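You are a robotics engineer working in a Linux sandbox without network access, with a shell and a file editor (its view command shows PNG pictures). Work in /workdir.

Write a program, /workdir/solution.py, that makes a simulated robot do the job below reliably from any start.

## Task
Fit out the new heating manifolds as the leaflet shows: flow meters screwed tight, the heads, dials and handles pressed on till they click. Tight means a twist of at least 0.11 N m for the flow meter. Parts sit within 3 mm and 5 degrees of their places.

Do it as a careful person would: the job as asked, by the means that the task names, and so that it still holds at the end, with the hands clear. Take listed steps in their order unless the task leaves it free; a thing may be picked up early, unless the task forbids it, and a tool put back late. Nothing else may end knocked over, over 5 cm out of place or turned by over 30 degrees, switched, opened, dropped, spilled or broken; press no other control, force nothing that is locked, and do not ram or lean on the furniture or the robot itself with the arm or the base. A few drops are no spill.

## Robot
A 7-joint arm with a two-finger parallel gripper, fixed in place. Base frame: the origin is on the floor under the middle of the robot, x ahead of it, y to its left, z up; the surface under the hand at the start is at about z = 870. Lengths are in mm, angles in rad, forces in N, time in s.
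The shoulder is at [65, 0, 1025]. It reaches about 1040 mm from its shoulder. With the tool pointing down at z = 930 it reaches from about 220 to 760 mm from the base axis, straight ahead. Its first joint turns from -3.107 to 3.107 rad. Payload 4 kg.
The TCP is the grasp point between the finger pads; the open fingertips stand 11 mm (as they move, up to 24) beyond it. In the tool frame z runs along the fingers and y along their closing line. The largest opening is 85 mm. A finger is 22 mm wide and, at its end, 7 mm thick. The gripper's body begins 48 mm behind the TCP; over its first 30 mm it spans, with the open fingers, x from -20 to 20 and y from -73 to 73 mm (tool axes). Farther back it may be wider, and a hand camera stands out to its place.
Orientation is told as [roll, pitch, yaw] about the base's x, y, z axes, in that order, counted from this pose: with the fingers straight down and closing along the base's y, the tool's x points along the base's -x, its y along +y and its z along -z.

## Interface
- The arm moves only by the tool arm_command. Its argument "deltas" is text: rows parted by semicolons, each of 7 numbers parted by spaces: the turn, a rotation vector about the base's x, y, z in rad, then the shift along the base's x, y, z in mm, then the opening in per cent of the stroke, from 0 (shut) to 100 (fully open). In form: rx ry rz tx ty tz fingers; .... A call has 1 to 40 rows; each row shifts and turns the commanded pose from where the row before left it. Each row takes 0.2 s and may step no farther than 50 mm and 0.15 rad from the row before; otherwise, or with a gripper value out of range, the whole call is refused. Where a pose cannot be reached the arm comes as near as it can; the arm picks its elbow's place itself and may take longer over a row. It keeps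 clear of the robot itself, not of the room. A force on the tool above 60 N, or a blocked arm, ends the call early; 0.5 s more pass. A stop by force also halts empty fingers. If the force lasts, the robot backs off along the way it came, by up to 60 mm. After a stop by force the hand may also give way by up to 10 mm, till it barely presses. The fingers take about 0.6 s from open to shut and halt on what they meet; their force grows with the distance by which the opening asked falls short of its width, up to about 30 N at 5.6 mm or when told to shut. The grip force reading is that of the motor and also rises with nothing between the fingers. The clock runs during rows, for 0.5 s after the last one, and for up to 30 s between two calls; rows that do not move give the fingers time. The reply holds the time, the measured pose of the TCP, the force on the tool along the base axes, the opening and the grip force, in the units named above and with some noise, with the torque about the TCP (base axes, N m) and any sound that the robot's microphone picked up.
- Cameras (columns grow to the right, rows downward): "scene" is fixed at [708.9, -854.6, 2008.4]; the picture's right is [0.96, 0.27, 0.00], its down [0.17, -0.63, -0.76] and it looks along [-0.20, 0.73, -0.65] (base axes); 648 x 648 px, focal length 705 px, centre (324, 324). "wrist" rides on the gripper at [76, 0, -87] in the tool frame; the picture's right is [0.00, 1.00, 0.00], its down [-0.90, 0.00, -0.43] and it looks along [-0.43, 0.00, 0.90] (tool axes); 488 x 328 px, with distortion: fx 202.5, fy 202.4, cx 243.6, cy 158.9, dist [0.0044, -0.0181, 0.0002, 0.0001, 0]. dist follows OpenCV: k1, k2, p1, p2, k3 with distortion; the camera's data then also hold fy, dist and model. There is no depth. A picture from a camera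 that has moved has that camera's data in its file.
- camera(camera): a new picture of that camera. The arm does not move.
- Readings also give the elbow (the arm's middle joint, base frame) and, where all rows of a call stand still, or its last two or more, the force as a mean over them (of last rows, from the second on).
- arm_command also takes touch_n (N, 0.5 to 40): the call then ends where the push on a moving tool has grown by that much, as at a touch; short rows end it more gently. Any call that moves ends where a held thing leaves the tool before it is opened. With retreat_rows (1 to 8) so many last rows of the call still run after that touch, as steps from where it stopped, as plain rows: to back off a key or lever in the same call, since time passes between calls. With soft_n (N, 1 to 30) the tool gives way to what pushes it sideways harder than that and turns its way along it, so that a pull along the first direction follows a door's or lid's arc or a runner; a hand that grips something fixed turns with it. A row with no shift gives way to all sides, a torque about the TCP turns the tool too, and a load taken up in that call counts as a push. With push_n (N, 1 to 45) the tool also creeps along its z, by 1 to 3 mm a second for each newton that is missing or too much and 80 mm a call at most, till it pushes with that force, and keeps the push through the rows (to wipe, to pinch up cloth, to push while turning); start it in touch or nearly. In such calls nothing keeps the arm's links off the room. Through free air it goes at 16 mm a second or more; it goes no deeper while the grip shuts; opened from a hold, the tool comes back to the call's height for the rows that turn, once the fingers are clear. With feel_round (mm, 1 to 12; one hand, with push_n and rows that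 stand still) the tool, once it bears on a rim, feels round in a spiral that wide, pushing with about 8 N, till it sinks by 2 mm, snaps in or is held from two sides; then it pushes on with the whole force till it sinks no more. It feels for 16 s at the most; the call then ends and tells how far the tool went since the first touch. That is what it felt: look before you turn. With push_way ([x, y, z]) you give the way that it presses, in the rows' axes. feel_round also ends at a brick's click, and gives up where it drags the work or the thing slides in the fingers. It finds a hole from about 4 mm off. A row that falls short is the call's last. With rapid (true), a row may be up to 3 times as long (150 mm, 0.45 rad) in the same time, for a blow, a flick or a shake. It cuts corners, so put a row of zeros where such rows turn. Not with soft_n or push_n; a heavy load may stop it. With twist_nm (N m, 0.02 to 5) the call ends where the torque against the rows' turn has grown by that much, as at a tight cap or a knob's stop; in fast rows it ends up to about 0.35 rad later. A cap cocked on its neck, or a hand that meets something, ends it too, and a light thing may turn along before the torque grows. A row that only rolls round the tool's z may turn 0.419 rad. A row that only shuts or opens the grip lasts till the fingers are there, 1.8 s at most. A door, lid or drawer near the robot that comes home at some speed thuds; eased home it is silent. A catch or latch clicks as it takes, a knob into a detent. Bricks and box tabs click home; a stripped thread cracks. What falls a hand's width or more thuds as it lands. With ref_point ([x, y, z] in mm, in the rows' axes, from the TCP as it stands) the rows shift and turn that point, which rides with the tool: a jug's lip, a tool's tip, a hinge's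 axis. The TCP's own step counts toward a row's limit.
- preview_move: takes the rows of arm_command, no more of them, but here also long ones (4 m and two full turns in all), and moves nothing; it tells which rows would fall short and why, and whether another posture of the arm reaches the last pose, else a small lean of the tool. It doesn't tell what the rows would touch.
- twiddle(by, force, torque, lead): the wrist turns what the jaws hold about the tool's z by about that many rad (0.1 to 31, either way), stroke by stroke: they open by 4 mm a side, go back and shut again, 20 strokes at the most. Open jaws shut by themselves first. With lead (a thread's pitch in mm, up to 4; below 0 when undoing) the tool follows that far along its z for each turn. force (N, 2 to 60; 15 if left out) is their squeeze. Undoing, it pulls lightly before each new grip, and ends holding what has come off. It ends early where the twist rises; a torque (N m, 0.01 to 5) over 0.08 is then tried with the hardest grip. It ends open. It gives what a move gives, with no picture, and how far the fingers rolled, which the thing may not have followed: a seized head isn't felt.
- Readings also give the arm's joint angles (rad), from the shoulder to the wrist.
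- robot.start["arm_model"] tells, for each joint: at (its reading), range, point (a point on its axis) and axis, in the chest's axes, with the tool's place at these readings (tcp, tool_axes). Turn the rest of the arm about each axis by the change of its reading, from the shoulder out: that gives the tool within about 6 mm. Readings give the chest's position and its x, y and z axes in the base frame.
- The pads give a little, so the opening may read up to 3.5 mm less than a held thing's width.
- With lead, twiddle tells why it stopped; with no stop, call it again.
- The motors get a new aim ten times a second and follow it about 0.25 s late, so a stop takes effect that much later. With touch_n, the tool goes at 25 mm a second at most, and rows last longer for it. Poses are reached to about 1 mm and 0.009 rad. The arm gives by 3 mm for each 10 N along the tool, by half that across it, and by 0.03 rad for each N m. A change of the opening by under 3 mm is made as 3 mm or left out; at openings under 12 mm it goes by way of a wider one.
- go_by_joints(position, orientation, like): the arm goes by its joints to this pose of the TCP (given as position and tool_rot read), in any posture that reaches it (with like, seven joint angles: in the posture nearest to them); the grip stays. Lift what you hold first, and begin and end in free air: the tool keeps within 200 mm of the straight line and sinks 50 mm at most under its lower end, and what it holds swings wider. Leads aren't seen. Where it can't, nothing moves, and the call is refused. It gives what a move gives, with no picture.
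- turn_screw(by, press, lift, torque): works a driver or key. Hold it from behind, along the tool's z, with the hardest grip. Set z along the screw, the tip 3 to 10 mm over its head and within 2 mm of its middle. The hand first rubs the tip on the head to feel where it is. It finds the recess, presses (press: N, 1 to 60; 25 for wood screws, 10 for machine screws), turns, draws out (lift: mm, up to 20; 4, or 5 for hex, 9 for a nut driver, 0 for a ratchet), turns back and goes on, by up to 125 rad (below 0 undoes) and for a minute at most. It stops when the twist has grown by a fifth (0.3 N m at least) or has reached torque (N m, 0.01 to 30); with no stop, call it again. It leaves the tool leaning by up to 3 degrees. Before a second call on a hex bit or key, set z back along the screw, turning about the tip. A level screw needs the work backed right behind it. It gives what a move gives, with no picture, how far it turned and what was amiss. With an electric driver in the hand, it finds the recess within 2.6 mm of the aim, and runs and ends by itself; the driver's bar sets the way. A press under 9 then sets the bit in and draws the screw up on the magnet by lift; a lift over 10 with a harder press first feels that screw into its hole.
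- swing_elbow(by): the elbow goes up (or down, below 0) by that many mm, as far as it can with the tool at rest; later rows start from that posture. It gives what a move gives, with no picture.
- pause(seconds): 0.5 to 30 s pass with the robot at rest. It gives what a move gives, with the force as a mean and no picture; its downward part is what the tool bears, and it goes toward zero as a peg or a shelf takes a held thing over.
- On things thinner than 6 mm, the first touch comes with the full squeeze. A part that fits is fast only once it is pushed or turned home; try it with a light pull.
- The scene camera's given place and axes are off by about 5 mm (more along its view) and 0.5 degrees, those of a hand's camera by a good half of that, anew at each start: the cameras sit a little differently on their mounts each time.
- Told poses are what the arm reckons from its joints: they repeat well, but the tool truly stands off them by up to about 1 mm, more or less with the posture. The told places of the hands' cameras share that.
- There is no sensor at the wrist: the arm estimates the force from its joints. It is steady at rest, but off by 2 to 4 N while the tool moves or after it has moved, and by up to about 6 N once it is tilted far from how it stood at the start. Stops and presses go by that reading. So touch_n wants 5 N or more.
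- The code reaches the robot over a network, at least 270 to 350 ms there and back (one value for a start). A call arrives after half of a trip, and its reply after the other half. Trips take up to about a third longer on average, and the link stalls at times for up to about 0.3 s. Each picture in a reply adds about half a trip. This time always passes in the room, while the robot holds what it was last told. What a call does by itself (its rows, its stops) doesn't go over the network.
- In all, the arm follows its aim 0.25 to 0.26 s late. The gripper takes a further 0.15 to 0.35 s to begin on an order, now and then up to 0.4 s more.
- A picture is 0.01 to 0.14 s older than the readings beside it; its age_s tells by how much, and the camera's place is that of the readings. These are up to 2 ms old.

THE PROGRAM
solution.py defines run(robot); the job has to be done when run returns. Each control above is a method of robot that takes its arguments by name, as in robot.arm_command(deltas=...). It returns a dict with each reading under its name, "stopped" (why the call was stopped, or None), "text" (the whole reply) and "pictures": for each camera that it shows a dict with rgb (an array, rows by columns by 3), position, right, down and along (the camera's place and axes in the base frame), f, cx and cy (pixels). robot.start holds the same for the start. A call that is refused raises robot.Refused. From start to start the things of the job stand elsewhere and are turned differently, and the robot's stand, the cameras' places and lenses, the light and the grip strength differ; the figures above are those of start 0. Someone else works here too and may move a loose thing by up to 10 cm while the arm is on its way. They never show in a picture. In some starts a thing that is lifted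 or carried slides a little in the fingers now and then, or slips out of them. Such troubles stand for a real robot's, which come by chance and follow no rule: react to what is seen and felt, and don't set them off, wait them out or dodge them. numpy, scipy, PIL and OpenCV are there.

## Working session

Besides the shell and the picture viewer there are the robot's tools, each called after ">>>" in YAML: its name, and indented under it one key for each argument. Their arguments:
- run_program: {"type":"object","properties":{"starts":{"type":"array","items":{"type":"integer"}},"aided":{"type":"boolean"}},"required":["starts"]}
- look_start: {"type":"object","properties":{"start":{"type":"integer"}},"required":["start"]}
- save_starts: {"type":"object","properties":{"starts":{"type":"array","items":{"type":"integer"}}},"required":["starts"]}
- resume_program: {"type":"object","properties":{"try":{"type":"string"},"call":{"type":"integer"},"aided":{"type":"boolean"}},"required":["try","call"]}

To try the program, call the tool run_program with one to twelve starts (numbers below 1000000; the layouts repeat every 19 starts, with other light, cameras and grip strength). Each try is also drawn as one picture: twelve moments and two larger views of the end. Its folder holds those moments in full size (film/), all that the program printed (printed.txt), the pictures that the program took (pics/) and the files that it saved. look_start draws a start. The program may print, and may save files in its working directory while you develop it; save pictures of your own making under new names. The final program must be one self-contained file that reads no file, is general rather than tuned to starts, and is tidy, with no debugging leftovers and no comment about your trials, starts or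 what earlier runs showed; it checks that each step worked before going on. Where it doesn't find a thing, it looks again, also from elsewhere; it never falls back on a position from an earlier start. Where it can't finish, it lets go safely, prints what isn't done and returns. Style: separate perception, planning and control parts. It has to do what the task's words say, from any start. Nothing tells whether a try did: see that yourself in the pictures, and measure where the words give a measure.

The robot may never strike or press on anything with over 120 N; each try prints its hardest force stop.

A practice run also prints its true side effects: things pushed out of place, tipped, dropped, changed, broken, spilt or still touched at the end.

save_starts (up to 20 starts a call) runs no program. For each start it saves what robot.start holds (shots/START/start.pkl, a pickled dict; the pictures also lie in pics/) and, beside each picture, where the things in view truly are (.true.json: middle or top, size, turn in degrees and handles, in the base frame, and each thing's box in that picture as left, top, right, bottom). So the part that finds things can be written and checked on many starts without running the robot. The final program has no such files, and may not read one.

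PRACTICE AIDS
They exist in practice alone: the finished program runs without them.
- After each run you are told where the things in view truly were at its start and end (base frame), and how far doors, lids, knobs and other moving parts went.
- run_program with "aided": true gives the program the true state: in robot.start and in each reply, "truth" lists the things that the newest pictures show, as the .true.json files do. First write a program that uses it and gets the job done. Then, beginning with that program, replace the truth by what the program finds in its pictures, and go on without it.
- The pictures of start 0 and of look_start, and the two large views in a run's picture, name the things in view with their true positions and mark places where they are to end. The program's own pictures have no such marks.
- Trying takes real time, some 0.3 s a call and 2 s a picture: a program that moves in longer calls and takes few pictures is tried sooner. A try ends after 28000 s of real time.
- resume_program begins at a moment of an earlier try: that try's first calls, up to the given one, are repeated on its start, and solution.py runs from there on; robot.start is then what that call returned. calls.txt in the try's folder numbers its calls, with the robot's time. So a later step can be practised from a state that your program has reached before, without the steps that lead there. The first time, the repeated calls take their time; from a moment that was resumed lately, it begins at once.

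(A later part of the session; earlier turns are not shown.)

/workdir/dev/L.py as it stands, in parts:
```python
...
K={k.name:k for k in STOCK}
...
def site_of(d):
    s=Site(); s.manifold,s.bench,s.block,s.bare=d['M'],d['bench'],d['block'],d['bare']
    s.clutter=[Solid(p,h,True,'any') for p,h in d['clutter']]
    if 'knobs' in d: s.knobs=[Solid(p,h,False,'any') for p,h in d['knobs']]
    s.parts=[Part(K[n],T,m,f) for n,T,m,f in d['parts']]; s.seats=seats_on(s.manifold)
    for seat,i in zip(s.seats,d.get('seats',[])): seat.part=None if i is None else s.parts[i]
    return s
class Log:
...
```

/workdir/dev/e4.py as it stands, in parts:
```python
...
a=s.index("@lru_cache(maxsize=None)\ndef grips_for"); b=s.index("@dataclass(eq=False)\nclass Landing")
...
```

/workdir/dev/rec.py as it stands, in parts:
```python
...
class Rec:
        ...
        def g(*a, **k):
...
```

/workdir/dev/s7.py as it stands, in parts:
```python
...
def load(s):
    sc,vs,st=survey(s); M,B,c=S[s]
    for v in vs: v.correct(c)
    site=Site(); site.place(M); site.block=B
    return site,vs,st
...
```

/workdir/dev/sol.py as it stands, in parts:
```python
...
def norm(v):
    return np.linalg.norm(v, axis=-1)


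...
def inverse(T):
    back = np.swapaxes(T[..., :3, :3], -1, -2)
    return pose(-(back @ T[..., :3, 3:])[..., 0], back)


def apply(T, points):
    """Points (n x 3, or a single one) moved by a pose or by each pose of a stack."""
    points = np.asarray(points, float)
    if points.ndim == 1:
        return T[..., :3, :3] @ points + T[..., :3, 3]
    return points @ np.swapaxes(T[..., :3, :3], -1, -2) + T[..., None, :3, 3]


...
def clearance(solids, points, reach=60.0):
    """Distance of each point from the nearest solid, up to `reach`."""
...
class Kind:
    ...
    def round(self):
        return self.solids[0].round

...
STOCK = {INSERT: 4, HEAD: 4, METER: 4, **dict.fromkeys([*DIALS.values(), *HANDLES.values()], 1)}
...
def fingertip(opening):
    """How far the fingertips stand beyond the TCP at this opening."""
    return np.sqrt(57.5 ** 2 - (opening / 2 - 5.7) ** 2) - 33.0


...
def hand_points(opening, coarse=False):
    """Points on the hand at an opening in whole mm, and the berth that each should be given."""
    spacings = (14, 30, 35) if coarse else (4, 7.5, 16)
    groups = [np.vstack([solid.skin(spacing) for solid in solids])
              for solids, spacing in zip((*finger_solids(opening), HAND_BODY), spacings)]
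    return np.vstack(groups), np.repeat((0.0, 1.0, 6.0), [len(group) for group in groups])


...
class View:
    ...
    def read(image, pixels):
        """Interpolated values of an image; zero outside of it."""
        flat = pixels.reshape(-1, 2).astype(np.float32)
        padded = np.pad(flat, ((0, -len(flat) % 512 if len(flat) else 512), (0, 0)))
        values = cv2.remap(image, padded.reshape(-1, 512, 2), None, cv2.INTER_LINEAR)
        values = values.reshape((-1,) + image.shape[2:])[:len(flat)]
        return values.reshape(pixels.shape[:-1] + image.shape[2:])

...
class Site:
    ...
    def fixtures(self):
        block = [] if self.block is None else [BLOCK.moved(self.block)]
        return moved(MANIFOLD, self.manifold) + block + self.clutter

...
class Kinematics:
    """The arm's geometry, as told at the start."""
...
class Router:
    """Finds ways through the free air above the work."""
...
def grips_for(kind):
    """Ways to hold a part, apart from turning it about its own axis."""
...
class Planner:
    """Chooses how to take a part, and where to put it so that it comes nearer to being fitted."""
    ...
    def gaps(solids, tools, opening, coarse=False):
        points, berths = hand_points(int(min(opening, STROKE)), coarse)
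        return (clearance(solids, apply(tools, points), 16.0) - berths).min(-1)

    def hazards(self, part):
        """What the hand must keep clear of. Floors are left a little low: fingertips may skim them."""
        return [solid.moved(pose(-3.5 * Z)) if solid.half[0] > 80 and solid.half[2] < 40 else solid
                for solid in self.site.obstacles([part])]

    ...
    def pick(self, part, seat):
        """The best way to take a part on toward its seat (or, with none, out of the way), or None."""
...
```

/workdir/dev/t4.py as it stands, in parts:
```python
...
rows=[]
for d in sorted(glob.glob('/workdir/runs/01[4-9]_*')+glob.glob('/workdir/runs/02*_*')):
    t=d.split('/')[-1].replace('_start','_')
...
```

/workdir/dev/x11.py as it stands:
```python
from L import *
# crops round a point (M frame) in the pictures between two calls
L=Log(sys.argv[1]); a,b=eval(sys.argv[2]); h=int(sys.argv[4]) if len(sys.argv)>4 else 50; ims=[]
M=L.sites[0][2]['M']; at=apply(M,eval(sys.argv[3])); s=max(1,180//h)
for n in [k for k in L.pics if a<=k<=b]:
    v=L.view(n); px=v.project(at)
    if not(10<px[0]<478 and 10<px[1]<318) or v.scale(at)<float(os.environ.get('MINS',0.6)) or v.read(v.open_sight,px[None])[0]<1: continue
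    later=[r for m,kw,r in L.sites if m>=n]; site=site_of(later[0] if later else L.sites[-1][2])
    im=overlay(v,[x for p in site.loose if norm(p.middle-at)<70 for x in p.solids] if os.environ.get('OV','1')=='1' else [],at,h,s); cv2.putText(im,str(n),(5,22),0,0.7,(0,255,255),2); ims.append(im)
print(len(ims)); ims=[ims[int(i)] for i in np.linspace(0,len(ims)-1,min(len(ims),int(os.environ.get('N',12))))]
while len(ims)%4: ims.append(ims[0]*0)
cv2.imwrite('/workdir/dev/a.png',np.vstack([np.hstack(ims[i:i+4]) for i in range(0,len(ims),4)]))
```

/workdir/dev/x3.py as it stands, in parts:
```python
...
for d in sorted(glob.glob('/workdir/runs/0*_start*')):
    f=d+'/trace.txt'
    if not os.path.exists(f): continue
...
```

View /workdir/dev/a.png

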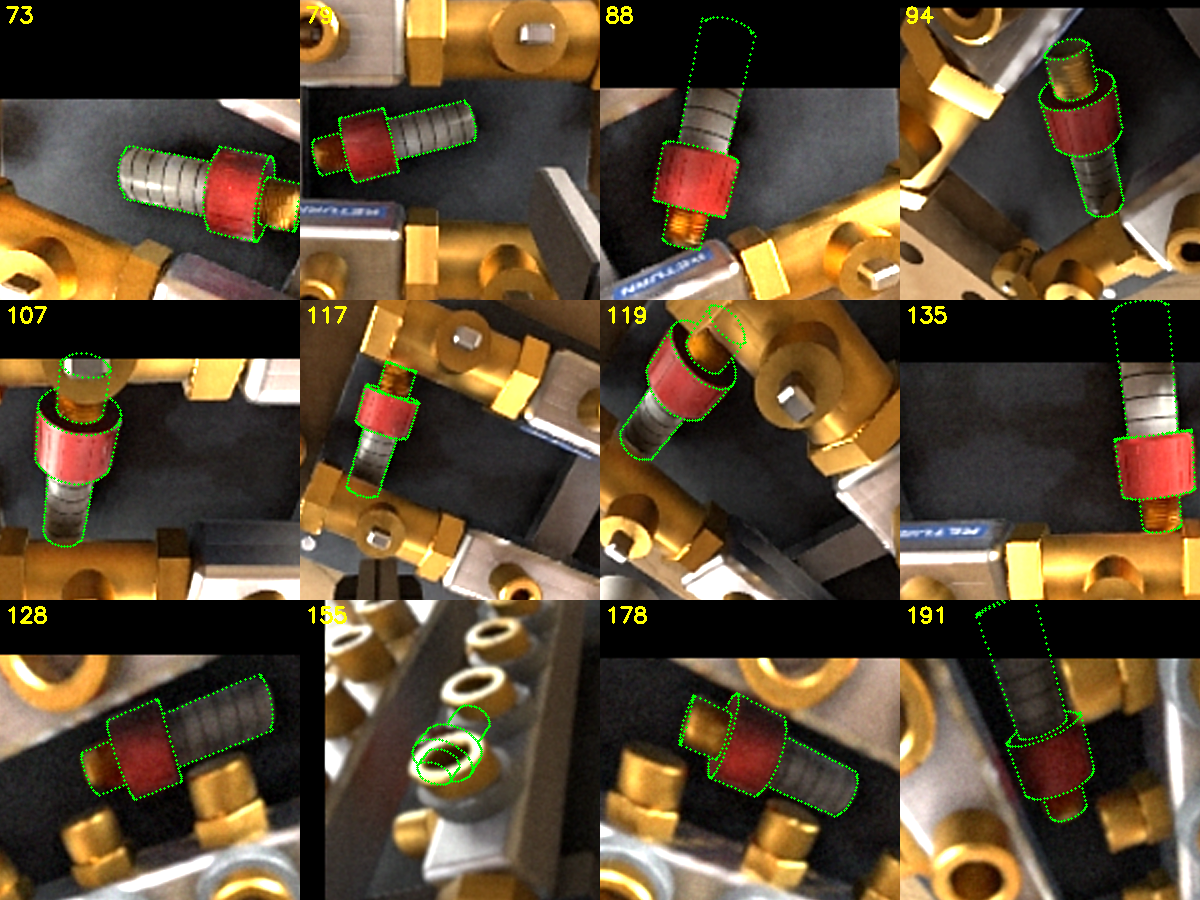

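```bash
cd /workdir/dev; export OMP_NUM_THREADS=1
cat > c1.py <<'E'
from L import *
import gc
# collect channel cases from logs
cases={}
for d in sorted(glob.glob('/workdir/runs/01[79]_*')+glob.glob('/workdir/runs/02*_*')):
    t=d.split('/')[-1].replace('_start','_')
    if not os.path.exists(d+'/trace.txt'): continue
    import re
    if not any(abs(int(m[0]))<26 and -280<int(m[1])<110 and int(m[2])<45 for m in re.findall(r'plan [a-z ]*\[(-?\d+),(-?\d+),(-?\d+)\]',open(d+'/trace.txt').read())): continue
    L=Log(t); seen=[]
    for n,kw,r in L.sites:
        if kw['tag']!='pick': continue
        k,T,m,f=r['parts'][kw['part']]; x,y,z=apply(inverse(r['M'])@T,K[k].pivot)
        if abs(x)<26 and -280<y<110 and z<45 and all(norm(np.array([x,y,z])-s)>4 for s in seen):
            seen.append(np.array([x,y,z])); cases[f'{t}:{n}']=({k:v for k,v in L.start.items() if k not in('pictures','truth')},kw,r)
    del L; gc.collect()
pickle.dump(cases,open('channel.pkl','wb'))
E
python c1.py; cat > c2.py <<'E'
from L import *
cases=pickle.load(open('channel.pkl','rb'))
def case(name):
    st,kw,r=cases[name]; site=site_of(r); kin=Kinematics(st); return site,site.parts[kw['part']],Planner(kin,site,Router(kin,site))
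def describe(site,p,pl,k):
    Mi=inverse(site.manifold); T=k.path[2]; g=k.grip; ends=apply(inverse(g.tool),np.outer((0,66),Z)); ends[:,2]=fingertip(g.width)-ends[:,2]
    s=pl.hazards(p)
    return 'c%.1f w%.0f/%d ends(x,depth)%s gap %.1f/%.1f z%s'%(k.cost,g.width,k.opening,ends[:,[0,2]].round().astype(int).tolist(),pl.gaps(s,T,k.opening),pl.gaps(s,T,g.width),(Mi@T)[:3,2].round(2)[:2])
if __name__=='__main__':
  for name in (sys.argv[1:] or cases):
    site,p,pl=case(name); Mi=inverse(site.manifold); a=(Mi@p.pose)[:3,2]; t=time.time(); k=pl.pick(p,None)
    pen=clearance(site.fixtures()[1:],apply(p.pose,p.kind.skin)).min()
    print(name,p.kind.name[-5:],apply(Mi,p.middle).round().astype(int),'psi%.0f pen%.1f'%(np.degrees(np.arctan2(a[0],a[1])),pen),describe(site,p,pl,k) if k else None,'%.1fs'%(time.time()-t),flush=True)
E
python c2.py
```

```text
017_0:48 meter [ 0 13 27] psi-14 pen5.4 c17.3 w67/83 ends(x,depth)[[-14, 7], [-2, -2]] gap 5.5/2.9 z[-0.33 -0.07] 2.0s
017_1:70  dial [ 0 87 36] psi-148 pen4.6 c3.3 w40/56 ends(x,depth)[[0, -19], [0, 47]] gap 10.0/10.0 z[0. 0.] 0.7s
017_11:53  dial [ 0 -6 36] psi-144 pen5.6 c3.4 w40/56 ends(x,depth)[[0, -19], [0, 47]] gap 10.0/9.0 z[0. 0.] 0.4s
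017_12:52 meter [ 4 13 27] psi-32 pen3.5 None 0.4s
017_12:54 meter [ -5 103  27] psi-166 pen6.2 c15.1 w27/36 ends(x,depth)[[14, 9], [-50, -8]] gap 4.2/3.3 z[ 0.44 -0.25] 1.1s
017_12:150 meter [-10  28  27] psi-27 pen-1.1 c18.3 w66/82 ends(x,depth)[[-9, 7], [13, -2]] gap 4.6/5.1 z[-0.31 -0.15] 0.9s
017_12:174 meter [-9 54 27] psi-31 pen-1.4 c28.2 w66/82 ends(x,depth)[[-9, 7], [13, -2]] gap 0.6/0.7 z[-0.29 -0.17] 0.4s
017_12:716 meter [ 3 69 27] psi-38 pen0.9 c16.7 w64/80 ends(x,depth)[[14, 14], [-14, 4]] gap 4.9/4.7 z[-0.  0.] 0.8s
017_12:736 meter [ 0 76 25] psi-37 pen-1.0 c17.3 w67/83 ends(x,depth)[[15, 7], [-3, -2]] gap 4.4/4.3 z[-0.21  0.  ] 1.1s
017_14:120 meter [  -8 -154   27] psi2 pen1.2 None 0.4s
017_17:100 meter [-4 24 27] psi-169 pen-1.0 c18.1 w67/83 ends(x,depth)[[1, 7], [-5, -2]] gap 2.6/0.9 z[-0. -0.] 0.7s
017_5:51 meter [ 1 24 27] psi26 pen5.1 c15.8 w66/82 ends(x,depth)[[11, 10], [-11, 0]] gap 5.1/4.5 z[ 0.16 -0.07] 1.0s
019_0:48 meter [ 1 13 27] psi-14 pen5.6 c17.3 w67/83 ends(x,depth)[[-14, 7], [-2, -2]] gap 5.3/2.9 z[-0.33 -0.07] 1.1s
019_12:52 meter [ 3 13 27] psi-32 pen3.8 None 0.4s
019_12:54 meter [ -5 103  27] psi-166 pen6.2 c15.0 w27/36 ends(x,depth)[[14, 9], [-50, -8]] gap 4.2/3.4 z[ 0.44 -0.25] 1.1s
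019_12:168 meter [ 5 76 27] psi-80 pen-4.7 c24.3 w27/43 ends(x,depth)[[26, 6], [-40, 7]] gap 6.2/5.9 z[ 0.15 -0.03] 2.5s
019_12:769 meter [ 3 77 31] psi-83 pen-3.8 c19.2 w27/43 ends(x,depth)[[-25, 12], [39, -5]] gap 9.6/9.5 z[ 0.03 -0.  ] 5.4s
019_12:790 meter [ 3 76 35] psi-83 pen-3.5 c17.1 w27/43 ends(x,depth)[[-25, 12], [39, -5]] gap 8.5/7.2 z[ 0.12 -0.02] 5.3s
019_17:100 meter [-4 24 27] psi-170 pen-1.5 c18.0 w67/83 ends(x,depth)[[3, 7], [-3, -2]] gap 0.9/0.9 z[-0. -0.] 0.7s
019_17:165 meter [-7 37 27] psi-170 pen3.6 c14.9 w67/83 ends(x,depth)[[-1, 10], [-7, 0]] gap 3.8/3.6 z[0. 0.] 0.8s
019_17:177 meter [-8 26 27] psi-169 pen1.1 c18.6 w67/83 ends(x,depth)[[6, 7], [-6, -2]] gap 2.2/0.9 z[0. 0.] 0.7s
019_17:622 meter [-11  83  27] psi-180 pen2.5 c13.6 w67/83 ends(x,depth)[[-2, 10], [-2, 0]] gap 6.2/6.2 z[-0.17 -0.13] 1.0s
019_7:48  dial [ 2 59 36] psi99 pen5.0 c3.4 w40/56 ends(x,depth)[[0, -19], [0, 47]] gap 8.7/10.0 z[-0.  0.] 1.2s
019_8:51  dial [ 0 50 36] psi117 pen6.2 c3.3 w40/56 ends(x,depth)[[0, -19], [0, 47]] gap 10.0/10.0 z[-0.  0.] 0.5s
020_19:72 meter [ 1 14 27] psi-14 pen6.2 c17.4 w67/83 ends(x,depth)[[-14, 7], [-2, -2]] gap 4.9/2.9 z[-0.33 -0.07] 1.3s
020_27:70  dial [ 1 50 36] psi136 pen5.8 c3.3 w40/56 ends(x,depth)[[0, -19], [0, 47]] gap 10.0/10.0 z[-0.  0.] 0.5s
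020_35:130 meter [-3 10 27] psi-8 pen2.5 c17.3 w67/83 ends(x,depth)[[0, 7], [0, -2]] gap 1.6/0.9 z[-0.  0.] 0.6s
020_36:141 meter [-3 24 27] psi-169 pen-1.4 c18.1 w67/83 ends(x,depth)[[1, 7], [-5, -2]] gap 2.3/0.9 z[-0. -0.] 0.7s
021_38:73 meter [ 0 13 27] psi-14 pen5.8 c17.4 w67/83 ends(x,depth)[[-14, 7], [-2, -2]] gap 5.5/2.9 z[-0.33 -0.07] 1.2s
021_38:94 meter [ 2 25 27] psi-54 pen-3.0 c30.1 w27/32 ends(x,depth)[[-26, 17], [31, -15]] gap 0.5/1.0 z[-0.21  0.34] 0.7s
021_38:107 meter [ 5 71 27] psi-81 pen-4.7 c25.7 w27/43 ends(x,depth)[[-26, 6], [40, 7]] gap 7.3/7.3 z[ 0.15 -0.02] 4.7s
021_38:119 meter [ 5 82 27] psi-95 pen-4.8 c24.2 w27/43 ends(x,depth)[[-22, 6], [44, 7]] gap 7.9/8.4 z[0.15 0.01] 6.4s
021_38:1485 meter [ 5 80 31] psi-94 pen-4.6 c18.3 w27/43 ends(x,depth)[[25, 12], [-39, -5]] gap 8.5/7.4 z[-0.01 -0.  ] 10.2s
021_38:1593 meter [ 3 79 36] psi-95 pen-2.6 c16.6 w27/43 ends(x,depth)[[21, 12], [-43, -5]] gap 8.5/9.1 z[0.15 0.02] 9.8s
021_40:75 meter [ 8  0 36] psi-12 pen4.8 c4.3 w27/43 ends(x,depth)[[0, -22], [0, 44]] gap 5.4/7.0 z[ 0. -0.] 0.6s
021_42:73 meter [ 8 11 27] psi-3 pen3.4 c17.6 w67/83 ends(x,depth)[[2, 7], [2, -2]] gap 6.3/0.9 z[ 0. -0.] 0.6s
021_43:51 meter [ 1 24 27] psi26 pen5.4 c15.9 w66/82 ends(x,depth)[[13, 10], [-9, 0]] gap 5.4/5.9 z[ 0.16 -0.07] 1.2s
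021_50:53 meter [ -5 103  27] psi-166 pen6.6 c15.0 w27/36 ends(x,depth)[[14, 9], [-50, -8]] gap 3.9/3.4 z[ 0.44 -0.25] 1.0s
021_50:75 meter [ 4 13 27] psi-32 pen3.0 c18.5 w66/82 ends(x,depth)[[13, 7], [-9, -2]] gap 3.9/2.1 z[-0.15 -0.09] 0.6s
021_50:127 meter [-3 26 27] psi-49 pen-4.3 None 0.4s
021_50:171 meter [ 6 73 27] psi-73 pen-4.0 c27.2 w27/36 ends(x,depth)[[-26, 6], [40, 7]] gap 4.3/4.7 z[ 0.14 -0.04] 2.1s
021_50:713 meter [ 4 77 27] psi-83 pen-5.3 c25.9 w27/36 ends(x,depth)[[22, 3], [-44, 3]] gap 5.1/6.3 z[ 0.1  -0.36] 2.7s
021_50:736 meter [ 4 77 31] psi-81 pen-7.6 c21.6 w27/43 ends(x,depth)[[-28, 12], [36, -5]] gap 9.4/10.0 z[-0.08  0.01] 4.9s
021_50:841 meter [ 4 77 36] psi-81 pen-3.6 c17.1 w27/43 ends(x,depth)[[25, 12], [-39, -5]] gap 7.6/7.0 z[ 0.13 -0.02] 5.1s
021_52:128 meter [  -8 -154   27] psi2 pen1.4 None 0.4s
021_54:162 meter [-2 10 27] psi-8 pen2.1 c17.2 w67/83 ends(x,depth)[[0, 7], [0, -2]] gap 2.2/0.9 z[ 0. -0.] 0.6s
```

```bash
cd /workdir/dev; sed -n '/^def clearance/,/^def cast/p;/^def nudged/,/^def /p' src/a_geometry.py; sed -n '/def distance/,/def /p' src/a_geometry.py; python -c "
from sol import *
print([len(hand_points(70,c)[0]) for c in (False,True)],[(k.name,len(grips_for(k)),len(k.skin)) for k in STOCK])"
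```

```text
def nudged(T, step, pivot=(0, 0, 0)):
    """A pose shifted by step[:3] and turned by step[3:] about its own point `pivot`."""
    rotation = rotation_by(step[..., 3:]) @ T[..., :3, :3]
    return pose(apply(T, pivot) + step[..., :3] - rotation @ np.asarray(pivot, float), rotation)


def turn_between(a, b):
def clearance(solids, points, reach=60.0):
    """Distance of each point from the nearest solid, up to `reach`."""
    flat = points.reshape(-1, 3)
    result = np.full(len(flat), reach)
    if len(flat) and solids:
        x, y, z = columns = flat.T.copy()
        lows, highs = np.stack([solid.bounds for solid in solids], 1) + [[[-reach]], [[reach]]]
        for i in np.flatnonzero(np.all((lows < columns.max(1)) & (highs > columns.min(1)), 1)):
            low, high = lows[i], highs[i]
            near = np.flatnonzero((z < high[2]) & (x > low[0]) & (x < high[0]) & (y > low[1]) & (y < high[1]))
            if len(near):
                result[near] = np.minimum(result[near], solids[i].distance(flat[near]))
    return result.reshape(points.shape[:-1])


def cast(solids, eye, rays):
    def distance(self, points):
        """Signed distance of points from the surface."""
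        p = np.abs(self.local(points))
        if self.round:
            gaps = [np.hypot(p[..., 0], p[..., 1]) - self.half[0], p[..., 2] - self.half[2]]
        else:
            gaps = [p[..., i] - self.half[i] for i in range(3)]
        outside = np.sqrt(sum(np.maximum(gap, 0) ** 2 for gap in gaps))
        return outside + np.minimum(np.maximum.reduce(gaps), 0)

    def entry(self, eye, rays):
[1945, 370] [('valve insert', 530, 181), ('valve head', 1538, 786), ('flow meter', 1584, 270), ('blue dial', 612, 369), ('red dial', 612, 369), ('blue handle', 1388, 264), ('red handle', 1388, 264)]
```

```bash
cd /workdir && wc -l dev/src/*.py && ls dev && ls
```

```text
   293 dev/src/a_geometry.py
   276 dev/src/b_models.py
   178 dev/src/c_view.py
   281 dev/src/d_site.py
   374 dev/src/e_parts.py
   221 dev/src/g_motion.py
   419 dev/src/h_grasp.py
   168 dev/src/j_arm.py
   502 dev/src/k_skills.py
  2712 total
L.py
a.png
b.png
base.py
build.py
c1.py
c2.py
c5.npy
cal1.py
channel.pkl
col.py
collect.py
data.py
e1.py
e2.py
e3.py
e4.py
e5.py
e6.py
e7.py
e8.py
ed.py
found.pkl
foundA.pkl
foundB.pkl
found_all.pkl
i1.py
i2.py
i3.py
i4.py
i5.py
i6.py
ih0.pkl
ih1.pkl
inhand.pkl
k1.py
k2.py
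knobs.pkl
leaf0.png
m1.py
mk_setups.py
mont.py
o1.py
o1.txt
o2.py
o2.txt
o3.py
o4.py
pf.out
pf.py
q1.py
q10.py
q11.py
q12.py
q13.py
q2.py
q3.py
q4.py
q5.py
q6.py
q7.py
q8.py
q9.py
rec.py
s1.py
s10.py
s11.py
s12.py
s13.py
s14.py
s15.py
s2.py
s3.py
s4.py
s5.py
s6.py
s7.py
s8.py
s9.py
sc0.png
sc12.png
sc16.png
sc4.png
sc8.png
se0.pkl
se1.pkl
seat.pkl
setups
sites.pkl
sol.py
src
swings.pkl
t1.py
t2.py
t3.py
t4.py
t5.py
t6.py
t7.py
t8.py
tr.sh
tw.pkl
v.py
w1.py
w2.py
x1.py
x10.py
x11.py
x12.py
x13.py
x2.py
x3.py
x4.py
x5.py
x6.py
x7.py
x8.py
x9.py
xa.py
xb.py
dev
pics
runs
shots
solution.py
start0
```

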